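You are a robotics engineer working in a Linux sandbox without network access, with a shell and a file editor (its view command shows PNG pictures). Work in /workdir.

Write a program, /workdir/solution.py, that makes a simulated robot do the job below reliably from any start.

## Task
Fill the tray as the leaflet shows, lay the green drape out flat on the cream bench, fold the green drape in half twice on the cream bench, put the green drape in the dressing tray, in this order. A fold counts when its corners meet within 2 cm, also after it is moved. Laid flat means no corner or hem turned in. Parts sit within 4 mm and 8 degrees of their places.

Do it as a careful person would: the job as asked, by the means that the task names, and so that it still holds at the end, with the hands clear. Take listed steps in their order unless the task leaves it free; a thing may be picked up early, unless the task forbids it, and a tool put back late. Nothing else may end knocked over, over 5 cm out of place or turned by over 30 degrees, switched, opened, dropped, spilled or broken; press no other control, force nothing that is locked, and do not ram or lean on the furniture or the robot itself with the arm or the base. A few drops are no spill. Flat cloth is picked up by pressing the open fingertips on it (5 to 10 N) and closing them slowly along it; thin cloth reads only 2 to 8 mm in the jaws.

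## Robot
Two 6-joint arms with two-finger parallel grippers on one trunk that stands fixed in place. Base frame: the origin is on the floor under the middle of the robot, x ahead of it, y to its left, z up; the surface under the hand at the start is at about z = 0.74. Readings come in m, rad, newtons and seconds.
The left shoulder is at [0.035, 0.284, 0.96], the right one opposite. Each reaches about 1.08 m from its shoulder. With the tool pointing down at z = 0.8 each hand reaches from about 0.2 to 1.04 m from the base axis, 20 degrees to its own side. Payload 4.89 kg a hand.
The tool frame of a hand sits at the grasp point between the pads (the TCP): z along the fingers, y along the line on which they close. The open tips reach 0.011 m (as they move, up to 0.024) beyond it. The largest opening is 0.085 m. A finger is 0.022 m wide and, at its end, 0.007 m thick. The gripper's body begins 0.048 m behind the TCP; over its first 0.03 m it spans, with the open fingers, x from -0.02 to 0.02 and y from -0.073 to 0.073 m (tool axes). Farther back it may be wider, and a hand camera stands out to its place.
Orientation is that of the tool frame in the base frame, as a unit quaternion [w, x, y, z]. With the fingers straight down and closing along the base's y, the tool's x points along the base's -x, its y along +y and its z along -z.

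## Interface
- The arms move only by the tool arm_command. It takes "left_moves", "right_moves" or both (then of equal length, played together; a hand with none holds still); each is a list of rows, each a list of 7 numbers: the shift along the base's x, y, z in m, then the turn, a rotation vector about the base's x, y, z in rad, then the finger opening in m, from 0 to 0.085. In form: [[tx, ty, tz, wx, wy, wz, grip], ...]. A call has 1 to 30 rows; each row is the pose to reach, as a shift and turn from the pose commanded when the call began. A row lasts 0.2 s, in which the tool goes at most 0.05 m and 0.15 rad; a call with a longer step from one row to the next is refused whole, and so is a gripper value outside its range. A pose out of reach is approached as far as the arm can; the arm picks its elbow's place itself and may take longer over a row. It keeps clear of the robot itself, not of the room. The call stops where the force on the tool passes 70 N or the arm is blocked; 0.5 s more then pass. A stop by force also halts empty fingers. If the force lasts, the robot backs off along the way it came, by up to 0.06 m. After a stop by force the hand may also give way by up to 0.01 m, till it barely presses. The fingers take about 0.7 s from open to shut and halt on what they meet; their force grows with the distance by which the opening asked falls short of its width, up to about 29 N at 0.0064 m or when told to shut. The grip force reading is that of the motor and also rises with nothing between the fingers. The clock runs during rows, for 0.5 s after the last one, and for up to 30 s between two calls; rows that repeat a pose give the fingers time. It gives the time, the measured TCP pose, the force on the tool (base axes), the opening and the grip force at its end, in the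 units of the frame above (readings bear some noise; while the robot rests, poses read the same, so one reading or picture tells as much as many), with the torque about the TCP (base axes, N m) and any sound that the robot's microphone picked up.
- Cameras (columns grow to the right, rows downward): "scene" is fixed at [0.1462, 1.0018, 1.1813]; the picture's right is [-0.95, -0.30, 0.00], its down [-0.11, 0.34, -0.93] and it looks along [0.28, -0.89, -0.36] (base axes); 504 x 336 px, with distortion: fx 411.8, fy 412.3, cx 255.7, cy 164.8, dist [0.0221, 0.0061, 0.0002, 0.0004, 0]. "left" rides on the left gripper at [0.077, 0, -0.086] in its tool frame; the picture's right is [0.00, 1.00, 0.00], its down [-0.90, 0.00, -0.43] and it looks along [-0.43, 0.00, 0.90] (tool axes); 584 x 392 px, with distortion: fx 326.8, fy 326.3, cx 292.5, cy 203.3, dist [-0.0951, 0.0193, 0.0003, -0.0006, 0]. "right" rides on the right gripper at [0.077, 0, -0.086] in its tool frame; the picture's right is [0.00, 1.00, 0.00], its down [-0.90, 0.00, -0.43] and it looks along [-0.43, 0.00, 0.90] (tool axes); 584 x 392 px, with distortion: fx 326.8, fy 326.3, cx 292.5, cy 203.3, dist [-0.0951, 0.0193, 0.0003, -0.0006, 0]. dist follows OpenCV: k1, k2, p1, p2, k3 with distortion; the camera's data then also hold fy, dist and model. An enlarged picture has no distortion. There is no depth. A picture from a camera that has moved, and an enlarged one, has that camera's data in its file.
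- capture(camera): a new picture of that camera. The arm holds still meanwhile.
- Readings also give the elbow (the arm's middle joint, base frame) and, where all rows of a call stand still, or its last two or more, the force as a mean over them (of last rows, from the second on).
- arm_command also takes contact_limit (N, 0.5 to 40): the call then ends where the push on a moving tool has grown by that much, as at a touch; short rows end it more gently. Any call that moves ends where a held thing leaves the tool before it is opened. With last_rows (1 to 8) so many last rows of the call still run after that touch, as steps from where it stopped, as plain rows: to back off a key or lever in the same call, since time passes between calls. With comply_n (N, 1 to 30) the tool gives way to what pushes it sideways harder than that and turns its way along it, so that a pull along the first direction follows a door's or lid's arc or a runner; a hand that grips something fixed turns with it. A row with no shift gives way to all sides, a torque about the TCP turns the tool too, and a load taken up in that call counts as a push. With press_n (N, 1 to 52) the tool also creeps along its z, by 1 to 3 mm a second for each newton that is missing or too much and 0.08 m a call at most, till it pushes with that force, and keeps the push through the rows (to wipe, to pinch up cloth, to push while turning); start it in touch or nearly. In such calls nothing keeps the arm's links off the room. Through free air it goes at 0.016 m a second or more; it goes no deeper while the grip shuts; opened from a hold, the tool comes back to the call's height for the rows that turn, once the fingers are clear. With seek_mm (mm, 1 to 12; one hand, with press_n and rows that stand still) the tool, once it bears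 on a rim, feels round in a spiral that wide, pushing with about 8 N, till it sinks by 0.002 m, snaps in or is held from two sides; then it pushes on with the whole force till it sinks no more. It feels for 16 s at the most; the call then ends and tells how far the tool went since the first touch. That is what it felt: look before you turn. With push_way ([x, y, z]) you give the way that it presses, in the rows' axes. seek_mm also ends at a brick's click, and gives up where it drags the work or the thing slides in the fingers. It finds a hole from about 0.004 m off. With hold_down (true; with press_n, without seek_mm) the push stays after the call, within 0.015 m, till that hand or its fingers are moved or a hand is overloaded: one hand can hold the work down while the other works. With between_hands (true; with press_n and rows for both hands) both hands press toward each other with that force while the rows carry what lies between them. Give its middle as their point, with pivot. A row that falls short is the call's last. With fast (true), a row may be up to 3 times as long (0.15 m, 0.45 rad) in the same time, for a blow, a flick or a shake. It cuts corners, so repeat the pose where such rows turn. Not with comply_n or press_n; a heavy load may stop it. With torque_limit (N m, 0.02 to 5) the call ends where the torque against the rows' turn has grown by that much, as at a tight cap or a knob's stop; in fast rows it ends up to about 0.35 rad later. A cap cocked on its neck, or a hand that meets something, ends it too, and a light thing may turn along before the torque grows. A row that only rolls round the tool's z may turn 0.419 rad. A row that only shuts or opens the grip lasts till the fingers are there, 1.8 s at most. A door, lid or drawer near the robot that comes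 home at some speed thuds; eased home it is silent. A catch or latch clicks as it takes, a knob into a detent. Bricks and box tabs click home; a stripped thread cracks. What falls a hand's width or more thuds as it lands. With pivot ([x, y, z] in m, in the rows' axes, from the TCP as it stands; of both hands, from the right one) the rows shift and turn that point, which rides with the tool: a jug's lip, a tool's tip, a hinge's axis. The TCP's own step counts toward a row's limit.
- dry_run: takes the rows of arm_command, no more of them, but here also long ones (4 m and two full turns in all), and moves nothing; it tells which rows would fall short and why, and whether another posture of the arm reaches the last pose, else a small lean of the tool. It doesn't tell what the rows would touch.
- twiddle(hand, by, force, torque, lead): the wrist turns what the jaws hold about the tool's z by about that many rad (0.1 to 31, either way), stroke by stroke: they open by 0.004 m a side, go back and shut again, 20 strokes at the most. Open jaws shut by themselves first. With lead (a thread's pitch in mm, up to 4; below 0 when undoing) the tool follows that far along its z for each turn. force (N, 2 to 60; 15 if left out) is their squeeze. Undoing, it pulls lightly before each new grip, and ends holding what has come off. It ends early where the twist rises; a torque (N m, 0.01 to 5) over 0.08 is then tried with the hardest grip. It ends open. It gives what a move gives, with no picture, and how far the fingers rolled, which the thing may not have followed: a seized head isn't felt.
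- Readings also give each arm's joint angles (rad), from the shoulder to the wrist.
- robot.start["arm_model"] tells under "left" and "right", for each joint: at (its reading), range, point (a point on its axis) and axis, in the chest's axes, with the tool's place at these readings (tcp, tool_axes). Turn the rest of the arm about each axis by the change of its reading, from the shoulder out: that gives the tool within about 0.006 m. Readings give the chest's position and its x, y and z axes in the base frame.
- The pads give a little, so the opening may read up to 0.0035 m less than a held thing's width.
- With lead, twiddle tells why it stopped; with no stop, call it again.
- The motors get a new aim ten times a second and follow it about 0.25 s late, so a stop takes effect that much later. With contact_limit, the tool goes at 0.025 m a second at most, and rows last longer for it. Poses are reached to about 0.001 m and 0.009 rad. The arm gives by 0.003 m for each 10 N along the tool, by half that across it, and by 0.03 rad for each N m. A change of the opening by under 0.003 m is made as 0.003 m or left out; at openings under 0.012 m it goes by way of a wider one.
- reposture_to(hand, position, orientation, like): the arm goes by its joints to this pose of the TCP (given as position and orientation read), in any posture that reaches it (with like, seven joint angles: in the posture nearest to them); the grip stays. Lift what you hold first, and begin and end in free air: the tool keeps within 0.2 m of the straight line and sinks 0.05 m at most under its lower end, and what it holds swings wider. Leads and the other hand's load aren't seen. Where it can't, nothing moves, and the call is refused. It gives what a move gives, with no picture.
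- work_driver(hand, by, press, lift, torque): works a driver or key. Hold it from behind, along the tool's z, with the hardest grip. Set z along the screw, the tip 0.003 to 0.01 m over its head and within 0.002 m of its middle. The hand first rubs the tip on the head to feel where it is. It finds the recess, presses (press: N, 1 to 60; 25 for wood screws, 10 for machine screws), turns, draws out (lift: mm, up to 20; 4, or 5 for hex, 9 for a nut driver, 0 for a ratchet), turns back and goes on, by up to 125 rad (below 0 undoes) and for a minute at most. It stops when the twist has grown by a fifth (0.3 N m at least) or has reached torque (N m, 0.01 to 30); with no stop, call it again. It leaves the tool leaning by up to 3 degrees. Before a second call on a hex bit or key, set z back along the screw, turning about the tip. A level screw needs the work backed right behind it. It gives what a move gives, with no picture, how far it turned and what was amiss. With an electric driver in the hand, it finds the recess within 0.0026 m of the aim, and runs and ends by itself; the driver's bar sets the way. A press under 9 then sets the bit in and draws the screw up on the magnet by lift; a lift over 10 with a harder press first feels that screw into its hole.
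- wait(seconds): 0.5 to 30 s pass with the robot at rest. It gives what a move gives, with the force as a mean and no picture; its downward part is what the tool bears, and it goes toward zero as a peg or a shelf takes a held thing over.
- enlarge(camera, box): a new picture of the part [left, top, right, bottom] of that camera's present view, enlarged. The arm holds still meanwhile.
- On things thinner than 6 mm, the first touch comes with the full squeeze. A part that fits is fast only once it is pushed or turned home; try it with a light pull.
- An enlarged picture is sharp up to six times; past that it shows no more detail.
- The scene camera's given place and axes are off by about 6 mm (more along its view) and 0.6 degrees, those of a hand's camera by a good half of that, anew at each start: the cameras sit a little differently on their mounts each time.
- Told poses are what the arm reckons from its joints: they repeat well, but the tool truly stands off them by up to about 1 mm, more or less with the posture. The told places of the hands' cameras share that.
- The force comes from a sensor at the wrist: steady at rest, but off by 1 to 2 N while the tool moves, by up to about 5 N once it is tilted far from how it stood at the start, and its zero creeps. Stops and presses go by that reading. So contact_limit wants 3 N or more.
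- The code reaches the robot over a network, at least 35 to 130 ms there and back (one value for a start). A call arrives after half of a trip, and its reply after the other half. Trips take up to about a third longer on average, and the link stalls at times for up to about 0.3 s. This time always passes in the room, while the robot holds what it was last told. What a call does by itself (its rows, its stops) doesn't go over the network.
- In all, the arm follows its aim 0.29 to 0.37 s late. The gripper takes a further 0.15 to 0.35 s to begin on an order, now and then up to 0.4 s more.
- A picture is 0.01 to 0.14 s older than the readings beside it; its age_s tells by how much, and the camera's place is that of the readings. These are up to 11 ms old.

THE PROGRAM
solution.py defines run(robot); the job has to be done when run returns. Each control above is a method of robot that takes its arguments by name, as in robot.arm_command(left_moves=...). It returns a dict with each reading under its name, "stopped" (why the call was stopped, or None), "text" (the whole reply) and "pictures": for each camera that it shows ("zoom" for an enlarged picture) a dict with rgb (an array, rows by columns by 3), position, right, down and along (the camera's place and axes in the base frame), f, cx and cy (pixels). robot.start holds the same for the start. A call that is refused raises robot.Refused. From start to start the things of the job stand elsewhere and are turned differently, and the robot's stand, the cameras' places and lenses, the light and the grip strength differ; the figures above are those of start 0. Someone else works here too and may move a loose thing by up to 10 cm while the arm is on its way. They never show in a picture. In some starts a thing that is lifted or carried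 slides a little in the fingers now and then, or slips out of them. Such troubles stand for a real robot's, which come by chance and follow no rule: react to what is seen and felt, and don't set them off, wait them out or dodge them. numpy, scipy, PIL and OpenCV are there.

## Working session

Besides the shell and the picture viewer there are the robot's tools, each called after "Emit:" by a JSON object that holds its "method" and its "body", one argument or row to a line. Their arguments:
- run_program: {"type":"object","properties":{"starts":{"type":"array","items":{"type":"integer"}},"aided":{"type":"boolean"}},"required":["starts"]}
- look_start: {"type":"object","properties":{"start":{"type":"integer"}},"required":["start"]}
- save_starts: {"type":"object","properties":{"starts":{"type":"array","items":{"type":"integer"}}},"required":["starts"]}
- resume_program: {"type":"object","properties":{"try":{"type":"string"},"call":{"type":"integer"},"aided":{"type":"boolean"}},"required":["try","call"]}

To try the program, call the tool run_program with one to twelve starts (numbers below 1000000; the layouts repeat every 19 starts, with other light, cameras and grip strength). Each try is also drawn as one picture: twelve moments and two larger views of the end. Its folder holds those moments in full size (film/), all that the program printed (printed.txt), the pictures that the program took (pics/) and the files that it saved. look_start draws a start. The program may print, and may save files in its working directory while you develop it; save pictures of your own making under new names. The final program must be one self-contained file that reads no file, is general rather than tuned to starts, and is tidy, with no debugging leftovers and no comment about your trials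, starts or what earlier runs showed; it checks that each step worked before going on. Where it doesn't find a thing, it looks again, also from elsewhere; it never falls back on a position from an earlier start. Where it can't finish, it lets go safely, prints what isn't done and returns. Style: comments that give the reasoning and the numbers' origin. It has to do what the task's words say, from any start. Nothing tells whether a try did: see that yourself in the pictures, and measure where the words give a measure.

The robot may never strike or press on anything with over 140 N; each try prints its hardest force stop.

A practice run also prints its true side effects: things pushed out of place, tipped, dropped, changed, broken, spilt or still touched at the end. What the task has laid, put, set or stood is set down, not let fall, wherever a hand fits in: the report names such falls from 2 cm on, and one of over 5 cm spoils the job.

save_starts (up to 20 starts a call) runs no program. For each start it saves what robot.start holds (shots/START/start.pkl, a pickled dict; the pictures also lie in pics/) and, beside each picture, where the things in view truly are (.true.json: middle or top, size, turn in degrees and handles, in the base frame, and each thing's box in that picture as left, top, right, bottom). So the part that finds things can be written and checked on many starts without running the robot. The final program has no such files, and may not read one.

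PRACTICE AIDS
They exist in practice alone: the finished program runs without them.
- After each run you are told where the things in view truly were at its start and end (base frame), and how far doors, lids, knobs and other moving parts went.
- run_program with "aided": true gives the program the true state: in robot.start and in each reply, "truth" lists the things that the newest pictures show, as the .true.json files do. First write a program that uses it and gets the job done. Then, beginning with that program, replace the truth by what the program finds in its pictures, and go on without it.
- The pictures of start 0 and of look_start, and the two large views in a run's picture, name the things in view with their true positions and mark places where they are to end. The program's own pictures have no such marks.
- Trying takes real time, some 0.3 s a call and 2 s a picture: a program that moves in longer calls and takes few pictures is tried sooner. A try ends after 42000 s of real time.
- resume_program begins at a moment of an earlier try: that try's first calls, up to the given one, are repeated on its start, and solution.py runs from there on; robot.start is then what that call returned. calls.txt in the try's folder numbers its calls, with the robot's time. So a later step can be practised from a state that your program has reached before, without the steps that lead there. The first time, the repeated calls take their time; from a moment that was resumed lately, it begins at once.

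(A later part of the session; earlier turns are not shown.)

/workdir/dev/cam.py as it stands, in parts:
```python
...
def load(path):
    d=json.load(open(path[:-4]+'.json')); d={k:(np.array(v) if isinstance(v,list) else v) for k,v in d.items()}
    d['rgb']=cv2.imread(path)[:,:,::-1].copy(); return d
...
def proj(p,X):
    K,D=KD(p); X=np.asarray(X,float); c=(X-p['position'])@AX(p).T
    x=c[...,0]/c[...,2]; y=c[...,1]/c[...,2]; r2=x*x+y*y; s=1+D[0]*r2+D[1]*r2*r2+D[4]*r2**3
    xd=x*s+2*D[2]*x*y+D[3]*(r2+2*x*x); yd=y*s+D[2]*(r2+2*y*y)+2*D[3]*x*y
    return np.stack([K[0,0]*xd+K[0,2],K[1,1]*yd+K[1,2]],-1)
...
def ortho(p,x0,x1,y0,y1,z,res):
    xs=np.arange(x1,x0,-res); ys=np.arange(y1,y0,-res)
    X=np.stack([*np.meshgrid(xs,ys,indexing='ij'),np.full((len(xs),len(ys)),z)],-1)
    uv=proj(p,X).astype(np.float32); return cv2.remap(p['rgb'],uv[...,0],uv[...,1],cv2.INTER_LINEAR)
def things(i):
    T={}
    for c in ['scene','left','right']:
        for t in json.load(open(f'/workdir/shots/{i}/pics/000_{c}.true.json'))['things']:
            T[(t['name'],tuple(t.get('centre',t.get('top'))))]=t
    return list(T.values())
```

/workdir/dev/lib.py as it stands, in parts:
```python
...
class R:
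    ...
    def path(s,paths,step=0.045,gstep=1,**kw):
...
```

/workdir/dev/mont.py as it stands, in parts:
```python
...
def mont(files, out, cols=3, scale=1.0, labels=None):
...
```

```bash
cd /workdir; for f in e3 e8 e13 e16 e18; do echo "#### $f"; cat dev/$f.py; done; cat dev/cam.py dev/mont.py
```

```text
#### e3
HOLES={'g0':(-0.01,-0.114),'g1':(-0.09,-0.114),'small iodine vial':(0.08,-0.108),'small spirit vial':(0.08,-0.168),'capped suture tube':(-0.05,-0.174)}
def down_view(x,y,z,yaw=0):
    r=ori(yaw,-25.4); return np.array([x,y,z])-r.apply([0.077,0,-0.086]),r
def run(robot):
    b=R(robot); T0=time.time(); o=robot.start
    be=truth(o,'cream bench')[0]['top']; tr=np.array([be[0]-0.1,be[1]-0.245])
    p,r=down_view(0.62,-0.2,1.28)
    b.path({'right':[(p,r)],'left':[([0.5,0.5,1.1],None)]}); b.cap('right')
    p,r=down_view(0.62,0.05,1.28); b.go('right',p,r); b.cap('right')
    c=tr+[0,-0.14]
    for yaw in (0,90,-80):
        r=ori(yaw); p=np.array([*c,0.93])+r.apply([0.035,0,0]); b.go('right',p,r); b.cap('right')
    print('real',time.time()-T0,b.last['time'])
    for key,h in HOLES.items():
        pot=key[0]=='g'; name='steel gallipot' if pot else key
        b.go('right',[0.6,-0.2,1.1],ori(0)); b.cap('right'); b.cap('left');b.cap('scene')
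        ts=[t for t in truth(b.cap_last,name) if not(abs(t['centre'][0]-tr[0])<0.13 and abs(t['centre'][1]-tr[1])<0.2)]
        if not ts: print('not seen',name); continue
        c=ts[0]['centre']
        b.go('right',[c[0],c[1],0.89],ori(0),0.075 if pot else 0.055); b.cap('right')
        c2=min(truth(b.cap_last,name),key=lambda t:np.linalg.norm(np.array(t['centre'])-c))['centre']
        if np.linalg.norm(np.array(c2)-c)>0.002: print('MOVED',name,c,c2); c=c2; b.go('right',[c[0],c[1],0.89])
        z=0.782 if pot else 0.795
        o=b.go('right',[c[0],c[1],z],step=0.025); rep(o,'right',name)
        o=b.go('right',None,None,0.0); rep(o,'right','grip'); b.cap('right')
        t=tr+h
        o=b.path({'right':[([c[0],c[1],z+0.095],),([t[0],t[1],z+0.095],),([t[0],t[1],z+0.03],)]}); rep(o,'right','over'); b.cap('right')
        print([ (q['centre'],q['tilt']) for q in truth(b.cap_last,name)])
        o=b.go('right',[t[0],t[1],z-0.002],step=0.005,contact_limit=5); rep(o,'right','in')
        w=o['right_grip_width']
        b.go('right',None,None,min(0.085,w+0.016))
        b.go('right',[t[0],t[1],0.9]); b.cap('right'); print(t,[ (q['centre'],q['tilt']) for q in truth(b.cap_last,name)])
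    b.go('right',[0.55,-0.25,1.05],ori(0),0.085); b.cap('right')
    print('real',time.time()-T0,b.last['time'])
#### e8
def run(robot):
    b=R(robot); b.c=np.array([0.823,0.021]); front=b.c[0]-0.365; cy=b.c[1]
    b.go('left',[0.6,0.45,1.1],ori(0))
    for c,t,z in (([0.563,0.042],[0.7135,-0.3375],0.782),([0.552,-0.042],[0.8045,-0.3285],0.795)):
        b.path({'right':[(P(c,0.88),ori(0),0.07),(P(c,z),),(None,None,0)]})
        b.path({'right':[(P(c,z+0.095),),(P(t,z+0.095),),(P(t,z+0.005),)]}); b.go('right',None,None,b.w('right')+0.016); b.go('right',P(t,0.92))
    b.go('right',[0.5,-0.15,1.0])
    b.view('left',[front+0.08,cy+0.26],1.3,tag='begin'); c=corners(b)
    L,Rr=c[2],c[3]; e=unit(L-Rr); n=np.array([e[1],-e[0]])
    y=pinch4(b,{'left':(L-0.032*e+0.013*n,ang(n)),'right':(Rr+0.032*e+0.013*n,ang(n))},pics=True)
    xe=front+0.03; ys={'left':cy+0.39,'right':cy+0.09}; S=0.385
    b.path({h:[(P(b.pos(h)+[0.1,0,0],0.95),),(P([xe+S+0.06,ys[h]],ZB+S+0.04),ori(0))] for h in ys},step=0.04)
    s=taut(b,0.36)-0.004; ys['left']=ys['right']+s
    prof=[(S+0.02,S+0.022),(S-0.07,S-0.03),(0.03,0.055),(0,0.028)]
    b.path({h:[(P([xe+x,ys[h]],ZB+z),ori(0)) for x,z in prof] for h in ys},step=0.035)
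    b.cap('left'); b.cap('right')
    b.path({h:[(P(b.pos(h),ZB+0.026),),(None,None,0.052)] for h in ys},gstep=0.018)
    b.cap('left'); b.cap('right')
    b.path({h:[(P(b.pos(h),0.9),)] for h in ys})
    b.go('right',[0.5,-0.15,1.0],ori(0))
    b.view('left',[front+0.08,cy+0.26],1.3,tag='flat'); b.rep('end')
#### e13
def draw(b,ys,oris,front,xend,L,z0=ZB,ztip=0.011,rim=None):
    # lift, hang in front of the edge, draw away over it
    T=lambda h,x,z:tipat([x,ys[h]],z,*oris[h])
    b.path({h:[T(h,front-0.035,ZB+L+0.03),T(h,front-0.035,ZB+L+0.03)] for h in ys},step=0.03)
    [b.cap(h) for h in ys]; print('hang',drape(b.seen)['own_corners'],[(b.w(h),b.last[h+'_ft_force']) for h in ys])
    b.path({h:[T(h,front-0.035,ZB+0.06),T(h,front+0.03,ZB+0.04),T(h,xend-0.03,z0+0.03),T(h,xend,z0+ztip)] for h in ys},step=0.03)
    [b.cap(h) for h in ys]
    b.path({h:[(None,None,0.05),(b.pos(h)+[0,0,0.06],)] for h in ys},gstep=0.017)
def run(robot):
    b=R(robot); b.c=np.array([0.823,0.021]); front=b.c[0]-0.365; cy=b.c[1]
    b.cap('left'); c=corners(b)
    FL,FR,NL,NR=c[1],c[0],c[2],c[3]; ml=(FL+NL)/2; mr=(FR+NR)/2; e=unit(ml-mr)
    pinch5(b,{'left':(ml-0.016*e,-90,0),'right':(mr+0.016*e,90,0)}); s=np.linalg.norm(b.pos('left')-b.pos('right'))
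    b.path({h:[(P(b.pos(h),ZB+0.23),)] for h in BASE},step=0.03)
    draw(b,{'right':cy,'left':cy+s},{'left':(-90,0),'right':(90,0)},front,front+0.2,0.18)
    b.go('right',[0.5,-0.15,1.0],ori(0))
    b.view('left',[front+0.04,cy+0.2],1.3,tag='fold1'); b.rep('fold1'); c=corners(b)
    near=c.mean(0); e=unit(c[2]-c[3]); n=np.array([e[1],-e[0]]); far=near+0.19*n; y=ang(n)
    pinch5(b,{'left':(far-0.010*n,y,-14),'right':(near+0.012*n,y,14)},pics=True,force=9,opening=0.064,rows=14); print(drape(b.seen)['own_corners'])
    tip=lambda h,t:b.pos(h)+b.rot(h).apply([0.011*np.sign(t),0,0.023])
    l,r=tip('left',-1),tip('right',1); m=(l+r)[:2]/2; s=np.linalg.norm(l-r)
    way=lambda sg:[tipat(m+sg*s/2*dirv(a),ZB+0.21,a,-14*sg) for a in (y,y+(90-y)/3,y+(90-y)*2/3,90)]
    b.path({'left':way(1),'right':way(-1)},step=0.03)
    draw(b,{'right':cy+0.01,'left':cy+0.01+s},{'left':(90,-14),'right':(90,14)},front,front+0.2,0.18,ztip=0.014)
    [b.cap(h) for h in BASE]
    b.go('right',[0.5,-0.15,1.0],ori(0))
    b.view('left',[front+0.04,cy+0.2],1.3,tag='fold2'); b.rep('fold2')
#### e16
def run(robot):
    b=R(robot); b.c=np.array([0.823,0.021]); front=b.c[0]-0.365; cy=b.c[1]
    b.cap('left'); c=corners(b)
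    near=c.mean(0); e=unit(c[2]-c[3]); n=np.array([e[1],-e[0]]); far=near+0.19*n; y=ang(n)
    pinch5(b,{'left':(far-0.012*n,y,-12),'right':(near+0.012*n,y,12)},force=9,opening=0.048,rows=12); print(drape(b.seen)['own_corners'])
    tip=lambda h,t:b.pos(h)+b.rot(h).apply([0.011*np.sign(t),0,0.023])
    l,r=tip('left',-1),tip('right',1); m=(l+r)[:2]/2; s=np.linalg.norm(l-r)
    way=lambda sg:[tipat(m+sg*s/2*dirv(a),ZB+0.21,a,-12*sg) for a in (y,y+(90-y)/3,y+(90-y)*2/3,90)]
    b.path({h:[(b.pos(h)+[0,0,0.18],)] for h in BASE},step=0.03)
    b.path({'left':way(1),'right':way(-1)},step=0.03)
    draw(b,{'right':cy+0.01,'left':cy+0.01+s},{'left':(90,-12),'right':(90,12)},front,front+0.21,0.18,ztip=0.014)
    [b.cap(h) for h in BASE]
    b.go('right',[0.5,-0.15,1.0],ori(0))
    pic=b.view('left',[front+0.04,cy+0.15],1.25,tag='fold2'); b.rep('fold2')
    T=Top(pic,(front-0.02,front+0.3,cy-0.1,cy+0.3),z=0.748); q=T.pts
    FL=q[np.argmax(q@[1,1])]; FR=q[np.argmax(q@[1,-1])]; e=unit(FL-FR); n=np.array([e[1],-e[0]]); y=ang(e); print(FL,FR)
    pinch5(b,{'left':(FL-0.02*e-0.036*n,y-180,0),'right':(FR+0.02*e-0.036*n,y,0)},force=9,opening=0.05,rows=12,pics=True,zs=ZB+0.006); print(drape(b.seen)['own_corners'])
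    s=np.linalg.norm(b.pos('left')-b.pos('right')); ty=cy-0.185; rim=front+0.13; L=0.145
    ys={'left':ty+s/2,'right':ty-s/2}; yw={'left':-90,'right':90}; T=lambda h,x,z:tipat([x,ys[h]],z,yw[h],0)
    b.path({h:[(b.pos(h)+[0,0,L+0.05],),T(h,rim-0.02,ZB+L+0.05),T(h,rim-0.02,ZB+L+0.05)] for h in BASE},step=0.03)
    [b.cap(h) for h in ys]; print('hang',drape(b.seen)['own_corners'],[b.w(h) for h in ys])
    r=L-0.02
    b.path({h:[T(h,rim+r*np.cos(a),0.762+r*np.sin(a)) for a in np.radians([98,75,55,35,15])]+[T(h,rim+0.16,0.775),T(h,rim+0.195,0.758)] for h in BASE},step=0.025)
    [b.cap(h) for h in ys]
    b.path({h:[(None,None,0.055),(b.pos(h)+[0,0,0.08],)] for h in ys},gstep=0.017)
    [b.cap(h) for h in ys]
    b.go('left',[0.55,0.3,1.05],ori(0)); b.c=b.c-[0,0.3]
    b.view('right',[front+0.12,ty],1.2,tag='tray'); b.rep('end')
#### e18
def run(robot):
    b=R(robot); b.c=np.array([0.823,0.021]); front=b.c[0]-0.365; cy=b.c[1]
    pic=b.cap('left'); c0=np.array(drape(b.seen)['own_corners'])
    T=Top(pic,(front-0.02,front+0.3,cy-0.1,cy+0.3),z=0.748); q=T.pts
    FL=q[np.argmax(q@[1,1])]; FR=q[np.argmax(q@[1,-1])]; e=unit(FL-FR); n=np.array([e[1],-e[0]]); y=ang(e); print(FL,FR)
    op=0.044; tab=0.031; roll=Rot.from_rotvec(P(e,0)*np.radians(4))
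    tg={'left':(FL-0.032*e-tab*n,roll*ori(y-180)),'right':(FR+0.018*e-tab*n,roll*ori(y))}
    at=lambda h,w,z:P(tg[h][0]+n*w/2,z)-tg[h][1].apply([0,0,0.021])
    b.path({h:[(at(h,op,ZB+0.07),tg[h][1],op),(at(h,op,ZB+0.016),),(None,)] for h in tg})
    b.path({h:[(None,)]*5 for h in tg},press_n=8,push_way=[0,0,-1]); b.rep('pressed'); print([b.last[h+'_ft_torque'] for h in tg])
    [b.cap(h) for h in tg]
    for w0,w1 in ((op,0.024),(0.024,0)):
        ws=np.linspace(w0,w1,7)[1:]
        b.path({h:[(b.pos(h)-P(n,0)*(w0-max(w,0.006))/2,None,w) for w in ws]+[(None,)] for h in tg},press_n=8,push_way=[0,0,-1]); b.rep('closing')
        [b.cap(h) for h in tg]; print('take-up',(np.array(drape(b.seen)['own_corners'])-c0).round(3).tolist())
    s=np.linalg.norm(b.pos('left')-b.pos('right')); ty=cy-0.185-0.007; rim=front+0.13; L=0.165
    ys={'left':ty+s/2,'right':ty-s/2}; yw={'left':-90,'right':90}; T=lambda h,x,z:tipat([x,ys[h]],z,yw[h],0)
    b.path({h:[(b.pos(h)+[0,0,L+0.07],),T(h,rim-0.02,ZB+L+0.07),T(h,rim-0.02,ZB+L+0.07)] for h in BASE},step=0.03)
    [b.cap(h) for h in ys]; print('hang',drape(b.seen)['own_corners'],[b.w(h) for h in ys])
    r=L-0.025
    b.path({h:[T(h,rim+r*np.cos(a),0.762+r*np.sin(a)) for a in np.radians([110,80,55,35,15])]+[T(h,rim+0.175,0.775),T(h,rim+0.2,0.758)] for h in BASE},step=0.025)
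    print('laid',drape(b.seen)['own_corners'])
    b.path({h:[(None,None,0.06),(b.pos(h)+[0,0,0.08],)] for h in ys},gstep=0.017)
    [b.cap(h) for h in ys]
    b.go('left',[0.55,0.3,1.05],ori(0)); b.c=b.c-[0,0.3]
    b.view('right',[front+0.12,ty],1.2,tag='tray'); b.rep('end')
import numpy as np, cv2, json, pickle
def load(path):
    d=json.load(open(path[:-4]+'.json')); d={k:(np.array(v) if isinstance(v,list) else v) for k,v in d.items()}
    d['rgb']=cv2.imread(path)[:,:,::-1].copy(); return d
def KD(p): return np.array([[p['f'],0,p['cx']],[0,p.get('fy',p['f']),p['cy']],[0,0,1.]]), np.array(p.get('dist',np.zeros(5)),float)
def AX(p): return np.array([p['right'],p['down'],p['along']],float)
def proj(p,X):
    K,D=KD(p); X=np.asarray(X,float); c=(X-p['position'])@AX(p).T
    x=c[...,0]/c[...,2]; y=c[...,1]/c[...,2]; r2=x*x+y*y; s=1+D[0]*r2+D[1]*r2*r2+D[4]*r2**3
    xd=x*s+2*D[2]*x*y+D[3]*(r2+2*x*x); yd=y*s+D[2]*(r2+2*y*y)+2*D[3]*x*y
    return np.stack([K[0,0]*xd+K[0,2],K[1,1]*yd+K[1,2]],-1)
def back(p,uv,z):
    K,D=KD(p); n=cv2.undistortPoints(np.asarray(uv,float).reshape(-1,1,2),K,D).reshape(-1,2)
    d=np.c_[n,np.ones(len(n))]@AX(p); return p['position']+d*((z-p['position'][2])/d[:,2])[:,None]
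def ortho(p,x0,x1,y0,y1,z,res):
    xs=np.arange(x1,x0,-res); ys=np.arange(y1,y0,-res)
    X=np.stack([*np.meshgrid(xs,ys,indexing='ij'),np.full((len(xs),len(ys)),z)],-1)
    uv=proj(p,X).astype(np.float32); return cv2.remap(p['rgb'],uv[...,0],uv[...,1],cv2.INTER_LINEAR)
def things(i):
    T={}
    for c in ['scene','left','right']:
        for t in json.load(open(f'/workdir/shots/{i}/pics/000_{c}.true.json'))['things']:
            T[(t['name'],tuple(t.get('centre',t.get('top'))))]=t
    return list(T.values())
import sys, cv2, numpy as np
def mont(files, out, cols=3, scale=1.0, labels=None):
    ims=[cv2.imread(f) if isinstance(f,str) else f for f in files]
    h=max(i.shape[0] for i in ims); w=max(i.shape[1] for i in ims)
    rows=(len(ims)+cols-1)//cols
    M=np.zeros((rows*h,cols*w,3),np.uint8)
    for k,i in enumerate(ims):
        i=i.copy()
        lab=labels[k] if labels else (files[k][-32:] if isinstance(files[k],str) else str(k))
        cv2.putText(i,lab,(3,14),0,0.45,(0,0,0),3); cv2.putText(i,lab,(3,14),0,0.45,(255,255,255),1)
        M[k//cols*h:k//cols*h+i.shape[0],k%cols*w:k%cols*w+i.shape[1]]=i
    if scale!=1: M=cv2.resize(M,None,fx=scale,fy=scale,interpolation=cv2.INTER_AREA if scale<1 else cv2.INTER_CUBIC)
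    cv2.imwrite(out,M)
if __name__=='__main__':
    mont(sys.argv[4:],sys.argv[1],int(sys.argv[2]),float(sys.argv[3]))
```

```bash
cd /workdir; ls runs/005_start7 runs/005_start7/pics | head -120; cat runs/005_start7/printed.txt | head -60; python3 - <<'E'
import sys; sys.path.insert(0,'dev')
from cam import *
for i in range(19):
    T=things(i)
    be=[t for t in T if t['name']=='cream bench']
    c=np.array(be[0]['top'][:2]) if be else None
    print(i,c,[(t['name'].split()[-2][:4],np.round(np.array(t['centre'][:2])-c+[.365,0],3).tolist()) for t in T if any(k in t['name'] for k in ('gallipot','vial','tube','green'))])
E
```

```text
runs/005_start7:
calls.txt
film
film.png
pics
printed.txt
solution.py

runs/005_start7/pics:
000_left.json
000_left.png
000_right.json
000_right.png
000_scene.json
000_scene.png
002_right.json
002_right.png
004_right.json
004_right.png
007_right.json
007_right.png
009_right.json
009_right.png
012_right.json
012_right.png
014_right.json
014_right.png
015_left.json
015_left.png
016_scene.json
016_scene.png
018_right.json
018_right.png
022_right.json
022_right.png
025_right.json
025_right.png
029_right.json
029_right.png
032_right.json
032_right.png
033_left.json
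033_left.png
034_scene.json
034_scene.png
036_right.json
036_right.png
040_right.json
040_right.png
042_right.json
042_right.png
047_right.json
047_right.png
049_right.json
049_right.png
050_left.json
050_left.png
052_scene.json
052_scene.png
054_right.json
054_right.png
058_right.json
058_right.png
060_right.json
060_right.png
067_right.json
067_right.png
070_right.json
070_right.png
071_left.json
071_left.png
072_scene.json
072_scene.png
074_right.json
074_right.png
078_right.json
078_right.png
080_right.json
080_right.png
085_right.json
085_right.png
088_right.json
088_right.png
089_left.json
089_left.png
090_scene.json
090_scene.png
092_right.json
092_right.png
095_right.json
095_right.png
098_right.json
098_right.png
103_right.json
103_right.png
105_right.json
105_right.png
real 39.5633909702301 15.6
steel gallipot t 24.0 right [0.612, 0.103, 0.7828] F [0.0, 0.4, 0.4] w 0.0752 0.1 
grip t 26.2 right [0.612, 0.1031, 0.783] F [-0.4, 0.3, 3.0] w 0.0496 26.7 
over t 30.2 right [0.8133, -0.2885, 0.8116] F [-0.1, 0.4, -0.2] w 0.0496 26.9 
[([0.813, -0.288, 0.788], 0), ([0.642, 0.018, 0.76], 0)]
stopped stopped in row 7 (right hand): the force on the tool changed by as muc
in t 32.5 right [0.8133, -0.2874, 0.7869] F [-0.3, 0.2, 1.2] w 0.0496 26.6 
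[ 0.813 -0.288] [([0.814, -0.287, 0.764], 0), ([0.642, 0.018, 0.76], 0)]
steel gallipot t 43.0 right [0.642, 0.0181, 0.7823] F [-0.1, 0.1, 0.5] w 0.0744 0.0 
grip t 45.1 right [0.642, 0.0181, 0.7823] F [-0.2, 0.1, 0.4] w 0.0504 26.4 
over t 48.6 right [0.7328, -0.2879, 0.8122] F [-0.1, 0.4, 0.2] w 0.0496 25.8 
[([0.814, -0.287, 0.764], 0), ([0.733, -0.288, 0.79], 0)]
stopped stopped in row 7 (right hand): the force on the tool changed by as muc
in t 50.8 right [0.7337, -0.2882, 0.7861] F [0.0, 0.0, 1.2] w 0.0496 25.4 
[ 0.733 -0.288] [([0.814, -0.287, 0.764], 0), ([0.734, -0.288, 0.764], 0)]
small iodine vial t 59.6 right [0.6251, -0.1504, 0.7956] F [0.0, -0.2, 0.5] w 0.0556 0.1 
grip t 61.8 right [0.6251, -0.1504, 0.7957] F [0.2, -0.1, 1.0] w 0.0316 27.0 
stopped stopped in row 5 (right hand): the held thing left the tool; the comma
over t 63.5 right [0.6867, -0.1797, 0.8906] F [-0.3, 0.2, 0.3] w 0.0 19.4 
[([0.611, -0.093, 0.756], 90)]
in t 75.5 right [0.9033, -0.2818, 0.793] F [0.0, 0.3, 0.1] w 0.0 19.7 
[ 0.903 -0.282] [([0.611, -0.093, 0.756], 90)]
small spirit vial t 84.9 right [0.5997, -0.3116, 0.7949] F [0.1, -0.2, 0.3] w 0.0548 0.1 
grip t 86.5 right [0.5996, -0.3116, 0.795] F [0.0, 0.0, 0.3] w 0.0316 26.7 
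over t 89.9 right [0.904, -0.3428, 0.8254] F [-0.2, 0.3, 0.4] w 0.0316 26.9 
[([0.904, -0.343, 0.809], 0)]
stopped stopped in row 5 (right hand): the force on the tool changed by as muc
in t 91.6 right [0.9034, -0.3421, 0.8145] F [0.6, 0.4, 0.0] w 0.0316 27.2 
[ 0.903 -0.342] [([0.905, -0.339, 0.783], 0)]
capped suture tube t 101.0 right [0.5941, -0.2297, 0.7946] F [0.0, 0.2, 0.5] w 0.0544 0.1 
grip t 102.5 right [0.594, -0.2299, 0.7946] F [0.1, 0.0, 0.4] w 0.0252 26.2 
over t 105.6 right [0.7732, -0.3485, 0.8252] F [0.0, 0.6, 0.4] w 0.0252 26.9 
[([0.774, -0.348, 0.809], 0)]
stopped stopped in row 5 (right hand): the force on the tool changed by as muc
in t 107.3 right [0.7736, -0.3474, 0.8136] F [0.3, -0.2, -0.4] w 0.0252 26.6 
[ 0.773 -0.348] [([0.775, -0.346, 0.782], 0)]
real 303.91359210014343 112.6
0 [ 0.773 -0.079] [('stee', [0.022, -0.087]), ('stee', [0.056, -0.228]), ('iodi', [0.236, 0.071]), ('spir', [0.076, -0.331]), ('sutu', [0.061, -0.486]), ('gree', [0.235, 0.276])]
1 [ 0.773 -0.079] [('stee', [0.064, -0.081]), ('stee', [0.224, 0.07]), ('iodi', [0.125, -0.499]), ('spir', [0.073, -0.284]), ('sutu', [0.055, -0.411]), ('gree', [0.27, 0.265])]
2 [0.873 0.021] [('stee', [0.172, 0.074]), ('stee', [0.057, -0.095]), ('iodi', [0.019, -0.3]), ('spir', [0.034, -0.425]), ('sutu', [0.155, -0.508]), ('gree', [0.229, 0.235])]
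3 [ 0.773 -0.029] [('stee', [0.06, -0.207]), ('stee', [0.11, 0.12]), ('iodi', [0.051, -0.068]), ('spir', [0.037, -0.28]), ('sutu', [0.037, -0.359]), ('gree', [0.348, 0.219])]
4 [0.873 0.021] [('stee', [0.044, -0.04]), ('stee', [0.041, -0.151]), ('iodi', [0.035, -0.249]), ('spir', [0.057, -0.451]), ('sutu', [0.052, -0.363]), ('gree', [0.266, 0.201])]
5 [ 0.923 -0.029] [('stee', [0.128, 0.083]), ('stee', [0.22, 0.041]), ('iodi', [0.048, -0.372]), ('spir', [0.027, -0.109]), ('sutu', [0.022, -0.2]), ('gree', [0.302, 0.221])]
6 [0.723 0.071] [('stee', [0.067, 0.09]), ('stee', [0.053, -0.22]), ('iodi', [0.205, -0.507]), ('spir', [0.187, 0.019]), ('sutu', [0.062, -0.48]), ('gree', [0.313, 0.212])]
7 [0.923 0.071] [('stee', [0.054, 0.032]), ('stee', [0.084, -0.053]), ('iodi', [0.067, -0.221]), ('spir', [0.042, -0.383]), ('sutu', [0.036, -0.301]), ('gree', [0.27, 0.243])]
8 [0.823 0.021] [('stee', [0.105, 0.021]), ('stee', [0.081, -0.211]), ('iodi', [0.094, -0.063]), ('spir', [0.076, -0.327]), ('sutu', [0.041, -0.412]), ('gree', [0.293, 0.158])]
9 [0.823 0.071] [('stee', [0.092, 0.038]), ('stee', [0.048, -0.137]), ('iodi', [0.072, -0.357]), ('spir', [0.066, -0.438]), ('sutu', [0.013, -0.252]), ('gree', [0.334, 0.243])]
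10 [0.873 0.021] [('stee', [0.124, 0.023]), ('stee', [0.043, -0.061]), ('iodi', [0.083, -0.229]), ('spir', [0.034, -0.302]), ('sutu', [0.125, -0.506]), ('gree', [0.22, 0.2])]
11 [ 0.723 -0.079] [('stee', [0.073, -0.023]), ('stee', [0.072, -0.141]), ('iodi', [0.133, -0.498]), ('spir', [0.13, 0.096]), ('sutu', [0.082, -0.246]), ('gree', [0.253, 0.312])]
12 [0.823 0.021] [('stee', [0.114, 0.117]), ('stee', [0.04, -0.064]), ('iodi', [0.05, -0.379]), ('spir', [0.083, -0.28]), ('sutu', [0.077, -0.224]), ('gree', [0.31, 0.255])]
13 [0.823 0.021] [('stee', [0.132, 0.115]), ('stee', [0.066, -0.234]), ('iodi', [0.083, -0.093]), ('spir', [0.148, -0.489]), ('sutu', [0.062, -0.435]), ('gree', [0.283, 0.275])]
14 [ 0.873 -0.079] [('stee', [0.047, 0.093]), ('stee', [0.026, -0.034]), ('iodi', [0.082, -0.141]), ('spir', [0.073, -0.302]), ('sutu', [0.163, -0.48]), ('gree', [0.266, 0.265])]
15 [0.873 0.121] [('stee', [0.153, 0.013]), ('stee', [0.063, -0.085]), ('iodi', [0.135, -0.485]), ('spir', [0.04, -0.353]), ('sutu', [0.013, -0.152]), ('gree', [0.206, 0.264])]
16 [0.873 0.021] [('stee', [0.096, 0.076]), ('stee', [0.031, -0.148]), ('iodi', [0.083, -0.254]), ('spir', [0.084, -0.348]), ('sutu', [0.05, -0.446]), ('gree', [0.288, 0.259])]
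17 [0.773 0.121] [('stee', [0.144, 0.05]), ('stee', [0.051, -0.292]), ('iodi', [0.067, 0.051]), ('spir', [0.092, -0.368]), ('sutu', [0.075, -0.5]), ('gree', [0.238, 0.244])]
18 [ 0.773 -0.079] [('stee', [0.072, 0.063]), ('stee', [0.073, -0.153]), ('iodi', [0.015, -0.356]), ('spir', [0.057, -0.234]), ('sutu', [0.049, -0.452]), ('gree', [0.321, 0.234])]
```

View /workdir/runs/005_start8/pics/002_right.png

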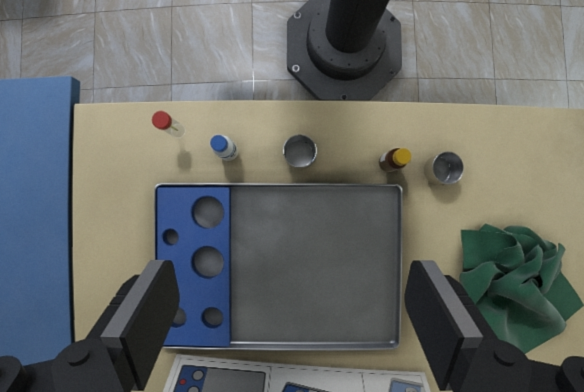

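```bash
cd /workdir; mkdir -p out; python3 - <<'E'
import sys; sys.path.insert(0,'dev')
from cam import *
from mont import mont
ims=[];lab=[]
for i in range(19):
    T=things(i); c=np.array([t for t in T if t['name']=='cream bench'][0]['top'][:2])
    best=None
    for cam in ('scene','left','right'):
        J=json.load(open(f'shots/{i}/pics/000_{cam}.true.json'))['things']
        for t in J:
            if 'leaflet' in t['name']:
                b=t.get('box'); a=(b[2]-b[0])*(b[3]-b[1])
                if best is None or a>best[0]: best=(a,cam,b,t)
    if i==0: print(best)
    if best:
        im=cv2.imread(f'shots/{i}/pics/000_{best[1]}.png'); b=[int(v) for v in best[2]]
        cr=im[max(b[1],0):b[3],max(b[0],0):b[2]]; s=min(300/cr.shape[1],200/cr.shape[0]); ims.append(cv2.resize(cr,None,fx=s,fy=s,interpolation=cv2.INTER_CUBIC)); lab.append(f'{i} {best[1]}')
mont(ims,'out/a.png',5,1,lab)
E
python3 dev/mont.py out/b.png 3 0.9 runs/005_start8/pics/{007,009,018,022}_right.png runs/005_start7/pics/{018,054}_right.png
```

```text
(37288, 'right', [148, 300, 464, 418], {'name': 'leaflet', 'centre': [0.931, -0.386, 0.873], 'size': [0.42, 0.193, 0.265], 'yaw': -88.0, 'tilt': 0, 'foot_top_z': [0.74, 1.005], 'box': [148, 300, 464, 418]})
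```

View /workdir/out/a.png

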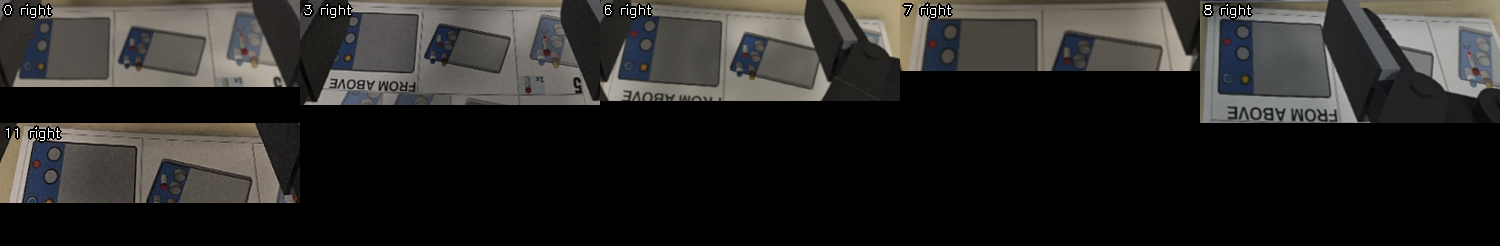

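View /workdir/out/b.png

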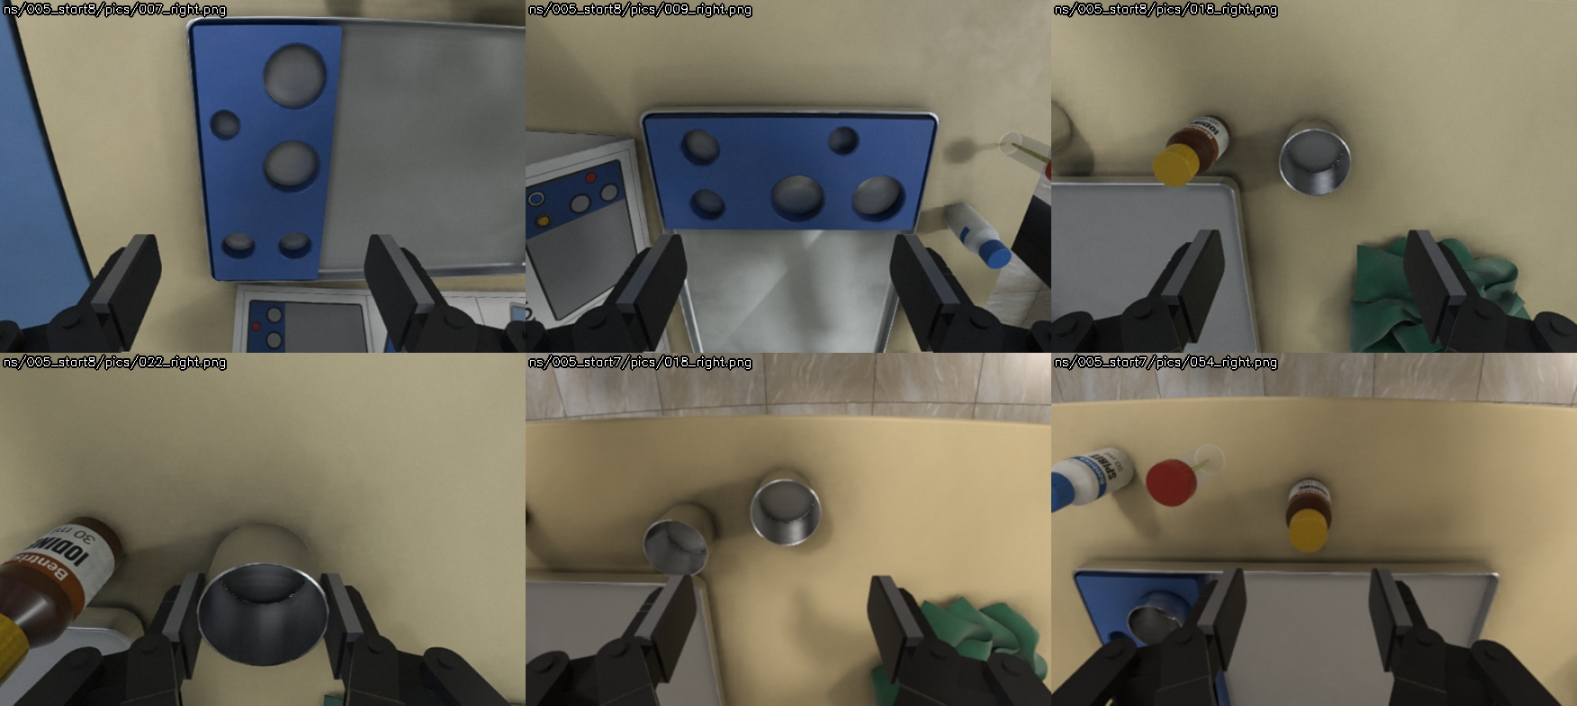

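```bash
cd /workdir; cat > dev/t3.py <<'E'
import sys; sys.path.insert(0,'dev')
from cam import *
from collections import defaultdict
S=defaultdict(list)
def chroma(c): c=np.asarray(c,float)+4; return np.array([np.log(c[0]/c[1]),np.log(c[2]/c[1]),np.log(c[1])])
for i in range(19):
    T=things(i); c=np.array([t for t in T if t['name']=='cream bench'][0]['top'][:2]); tr=c+[-.1,-.245]; front=c[0]-.365
    for cam in ('left','right'):
        p=load(f'shots/{i}/pics/000_{cam}.png'); im=cv2.GaussianBlur(p['rgb'],(0,0),1)
        def at(X):
            u,v=proj(p,X)
            if not(5<u<579 and 5<v<387) or (v>245 and (u<190 or u>400)): return None
            return im[int(v),int(u)]
        pts={'insert':[[tr[0]+.035,tr[1]-.15,.762],[tr[0]-.1,tr[1]-.17,.762]],'floor':[[tr[0]+a,tr[1]+b,.744] for a in(-.08,0,.08) for b in(0,.1)],
             'hole':[[tr[0]-.0095,tr[1]-.1135,.75]],'bluetable':[[c[0]-.2,c[1]-.7,.74]]}
        for t in T:
            for k,z in(('iodine',.818),('spirit',.818),('suture',.817),('gallipot',.77)):
                if k in t['name']: pts.setdefault(k,[]).append([*t['centre'][:2],z])
            if 'green' in t['name']: pts['green']=[[t['centre'][0]+a,t['centre'][1]+b,.76] for a in(-.03,0,.03) for b in(-.03,0,.03)]
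        g=[at([front+a,c[1]+b,.74]) for a in np.arange(.02,.5,.02) for b in np.arange(-.56,.56,.02)]
        g=np.array([chroma(x) for x in g if x is not None]); g=g[g[:,1]<-0.1]
        if len(g)<30: continue
        b=np.median(g,0); S['bench'].append(b); S['benchspread'].extend(np.percentile(g-b,[5,95],axis=0))
        for k,v in pts.items():
            for X in v:
                x=at(X)
                if x is not None: S[k].append(chroma(x)); S[k+'_rel'].append(chroma(x)-b)
for k in sorted(S):
    print(k.ljust(14),len(S[k]),*[np.percentile(np.array(S[k])[:,j],[0,10,50,90,100]).round(2) for j in range(3)])
E
python3 dev/t3.py; python3 - <<'E'
import json
for t in json.load(open('/workdir/shots/8/pics/000_right.true.json'))['things']: print(t)
E
```

```text
bench          38 [-0.01  0.06  0.11  0.14  0.23] [-0.31 -0.28 -0.25 -0.2  -0.16] [4.66 4.84 5.04 5.15 5.28]
benchspread    76 [-0.64 -0.58 -0.    0.02  0.06] [-0.08 -0.05  0.    0.08  0.18] [-0.92 -0.79 -0.12  0.24  0.42]
bluetable      9 [-0.32 -0.31 -0.26 -0.21 -0.21] [0.2  0.23 0.28 0.3  0.3 ] [4.55 4.6  4.73 4.85 4.96]
bluetable_rel  9 [-0.38 -0.38 -0.36 -0.35 -0.35] [0.48 0.49 0.52 0.53 0.54] [-0.43 -0.4  -0.24 -0.1  -0.09]
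floor          127 [-0.09 -0.01  0.03  0.09  0.19] [-0.18 -0.11 -0.04 -0.01  0.04] [4.34 4.46 4.72 4.84 4.95]
floor_rel      127 [-0.13 -0.08 -0.07 -0.06 -0.03] [0.12 0.17 0.2  0.22 0.24] [-0.62 -0.45 -0.31 -0.15  0.02]
gallipot       39 [-0.12 -0.04  0.01  0.07  0.2 ] [-0.16 -0.1  -0.03  0.02  0.06] [3.76 3.87 4.22 4.41 4.56]
gallipot_rel   39 [-0.16 -0.11 -0.08 -0.06 -0.02] [0.13 0.16 0.21 0.25 0.31] [-1.26 -1.16 -0.88 -0.62 -0.45]
green          172 [-0.66 -0.53 -0.37 -0.2  -0.09] [-0.35 -0.27 -0.2  -0.12 -0.02] [2.48 3.83 4.34 4.57 4.8 ]
green_rel      172 [-0.71 -0.61 -0.47 -0.3  -0.23] [-0.07 -0.01  0.04  0.11  0.15] [-2.35 -1.17 -0.7  -0.54 -0.42]
hole           19 [-0.06 -0.03  0.02  0.07  0.17] [-0.09 -0.04  0.01  0.05  0.11] [4.08 4.34 4.49 4.66 4.68]
hole_rel       19 [-0.19 -0.1  -0.09 -0.07 -0.05] [0.2  0.22 0.26 0.29 0.36] [-0.61 -0.6  -0.51 -0.33 -0.29]
insert         34 [-0.37 -0.35 -0.3  -0.24 -0.16] [0.34 0.38 0.43 0.48 0.5 ] [4.03 4.18 4.41 4.62 4.68]
insert_rel     34 [-0.45 -0.44 -0.41 -0.39 -0.35] [0.62 0.65 0.69 0.7  0.72] [-0.84 -0.68 -0.58 -0.41 -0.29]
iodine         16 [0.2  0.23 0.26 0.29 0.38] [-1.53 -1.49 -1.38 -1.16 -1.06] [4.6  4.66 4.86 5.02 5.18]
iodine_rel     16 [0.14 0.14 0.15 0.16 0.17] [-1.29 -1.22 -1.13 -0.92 -0.78] [-0.49 -0.31 -0.13  0.05  0.11]
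spirit         16 [-0.63 -0.62 -0.58 -0.51 -0.4 ] [0.4  0.44 0.49 0.53 0.55] [4.01 4.23 4.44 4.6  4.73]
spirit_rel     16 [-0.73 -0.73 -0.68 -0.64 -0.63] [0.7  0.72 0.74 0.77 0.77] [-0.88 -0.65 -0.59 -0.39 -0.23]
suture         11 [1.03 1.07 1.12 1.15 1.16] [-0.23 -0.22 -0.2  -0.13 -0.09] [3.53 3.69 3.97 4.23 4.23]
suture_rel     11 [0.93 0.94 0.98 1.01 1.04] [0.03 0.05 0.07 0.1  0.11] [-1.36 -1.25 -1.   -0.84 -0.72]
{'name': 'steel gallipot', 'centre': [0.563, 0.042, 0.76], 'size': [0.051, 0.05, 0.04], 'yaw': 68.0, 'tilt': 0, 'foot_top_z': [0.74, 0.78]}
{'name': 'steel gallipot', 'centre': [0.539, -0.19, 0.76], 'size': [0.051, 0.05, 0.04], 'yaw': 112.0, 'tilt': 0, 'foot_top_z': [0.74, 0.78], 'box': [477, -8, 545, 14]}
{'name': 'small iodine vial', 'centre': [0.552, -0.042, 0.779], 'size': [0.032, 0.032, 0.078], 'yaw': -107.0, 'tilt': 0, 'foot_top_z': [0.74, 0.818]}
{'name': 'small spirit vial', 'centre': [0.534, -0.306, 0.779], 'size': [0.032, 0.032, 0.078], 'yaw': 164.0, 'tilt': 0, 'foot_top_z': [0.74, 0.818], 'box': [374, -13, 388, -10]}
{'name': 'capped suture tube', 'centre': [0.499, -0.391, 0.778], 'size': [0.026, 0.026, 0.077], 'yaw': -130.0, 'tilt': 0, 'foot_top_z': [0.74, 0.817]}
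{'name': 'green drape', 'centre': [0.751, 0.179, 0.759], 'corners': [[0.893, 0.16, 0.744], [0.801, 0.321, 0.741], [0.657, 0.185, 0.756], [0.663, 0.083, 0.741]], 'top_z': 0.814, 'own_corners': [[0.721, 0.19, 0.741], [0.663, 0.083, 0.741], [0.805, 0.194, 0.741], [0.801, 0.321, 0.741]], 'lies_open': 0.26}
{'name': 'cream bench', 'top': [0.823, 0.021, 0.74], 'size': [1.18, 0.73], 'yaw': -90.0}
{'name': 'dressing tray', 'top': [0.723, -0.164, 0.744], 'size': [0.266, 0.256], 'yaw': -90.0}
{'name': 'dressing tray', 'centre': [0.723, -0.224, 0.751], 'size': [0.4, 0.27, 0.022], 'yaw': -90.0, 'tilt': 0, 'foot_top_z': [0.74, 0.762], 'box': [255, 30, 603, 270]}
{'name': 'leaflet', 'centre': [0.986, -0.192, 0.873], 'size': [0.42, 0.193, 0.265], 'yaw': -94.0, 'tilt': 0, 'foot_top_z': [0.74, 1.005], 'box': [280, 267, 603, 421]}
```

```bash
cd /workdir; cat > dev/t4.py <<'E'
import sys; sys.path.insert(0,'dev')
from cam import *
from mont import mont
ims=[]
def add(f,c,z,h=.04):
    p=load(f); o=ortho(p,c[0]-h,c[0]+h,c[1]-h,c[1]+h,z,h/125); g=o.astype(np.float32)+4
    v=np.log(g[...,2]/g[...,1]); u=np.log(g[...,0]/g[...,1])
    ims.append(np.vstack([o[:,:,::-1],cv2.cvtColor(np.clip(110+v*200,0,255).astype(np.uint8),cv2.COLOR_GRAY2BGR),cv2.cvtColor(np.clip(110+u*120,0,255).astype(np.uint8),cv2.COLOR_GRAY2BGR)]))
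tr=np.array([.723,-.224])
add('runs/005_start8/pics/007_right.png',tr+[-.0095,-.1135],.762)
add('runs/005_start8/pics/009_right.png',tr+[.0815,-.1345],.762,.06)
add('runs/005_start8/pics/018_right.png',[.563,.042],.78)
add('runs/005_start7/pics/018_right.png',[.642,.018],.78)
add('runs/005_start7/pics/054_right.png',[.625,-.150],.818)
add('runs/005_start7/pics/074_right.png',[.600,-.312],.818)
mont(ims,'out/a.png',6,1)
E
rm -f out/a.png; python3 dev/t4.py
```

```text
(no output)
```

View /workdir/out/a.png

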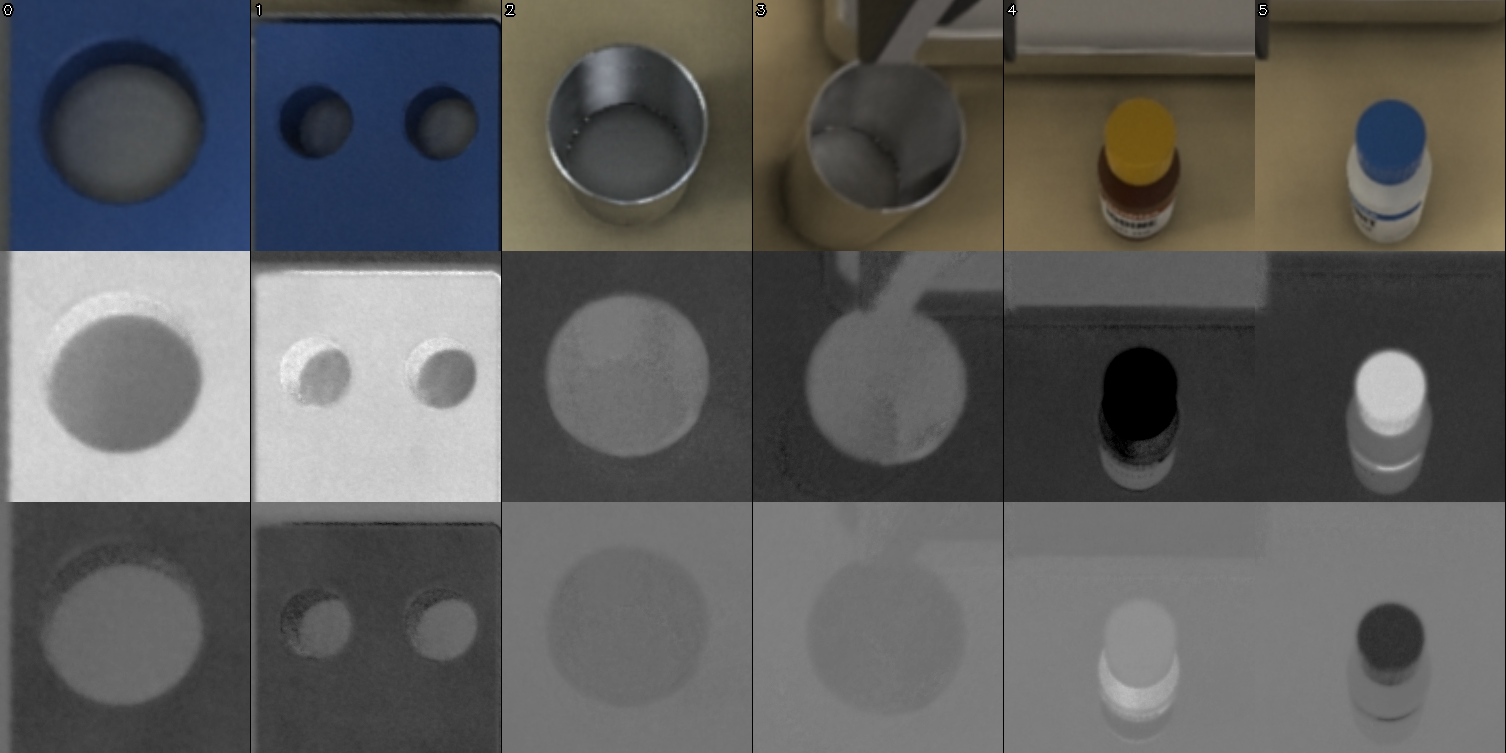

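```bash
cd /workdir; ls runs/01[01]_*/top* | tr '\n' ' '; rm -f out/a.png; python3 dev/mont.py out/a.png 5 0.8 runs/010_*/top*.png runs/011_*/top*.png; cat dev/e7.py
```

```text
runs/011_start10/top01_kite.png runs/011_start10/top02_AQ.png runs/011_start10/top03_flat.png runs/011_start4/top01_kite.png runs/011_start4/top02_AQ.png runs/011_start4/top03_flat.png runs/011_start8/top01_kite.png runs/011_start8/top02_AQ.png runs/011_start8/top03_flat.png runs/011_start9/top01_kite.png runs/011_start9/top02_AQ.png runs/011_start9/top03_flat.png def run(robot):
    b=R(robot); b.c=np.array(truth(robot.start,'cream bench')[0]['top'][:2]); front=b.c[0]-0.365; cy=b.c[1]
    box=(front-0.02,front+0.6,cy-0.15,cy+0.6)
    d=drape(robot.start); A=np.array(d['own_corners'][1][:2])
    for op,dd,rows,force in ((0.04,0.033,6,8),(0.03,0.026,6,8),(0.04,0.033,3,8)):
        b.path({'left':[(P(A,0.9),ori(0),0.085)]})
        T=Top(b.cap('left'),box); A,e1,e2,i=T.corner_near(drape(b.seen)['own_corners'][1]); u=unit(e1+e2)
        pinch3(b,'left',A+dd*u,ang(u),op,force,rows,pics=True)
        p=b.pos('left'); b.go('left',p+P(-u*0.015,0.03),step=0.02); print('   lifted',b.w('left'))
        b.go('left',p+P(-u*0.005,0.001),step=0.02); b.go('left',None,None,op+0.006,gstep=0.012); b.go('left',p+[0,0,0.05])[ WARN:0@0.008] global loadsave.cpp:275 findDecoder imread_('runs/010_*/top*.png'): can't open/read file: check file path/integrity
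Traceback (most recent call last):
  File "/workdir/dev/mont.py", line 15, in <module>
    mont(sys.argv[4:],sys.argv[1],int(sys.argv[2]),float(sys.argv[3]))
    ~~~~^^^^^^^^^^^^^^^^^^^^^^^^^^^^^^^^^^^^^^^^^^^^^^^^^^^^^^^^^^^^^^
  File "/workdir/dev/mont.py", line 4, in mont
    h=max(i.shape[0] for i in ims); w=max(i.shape[1] for i in ims)
  File "/workdir/dev/mont.py", line 4, in <genexpr>
    h=max(i.shape[0] for i in ims); w=max(i.shape[1] for i in ims)
          ^^^^^^^
AttributeError: 'NoneType' object has no attribute 'shape'
```

View /workdir/out/a.png

```text
The path /workdir/out/a.png does not exist. Please provide a valid path.
```

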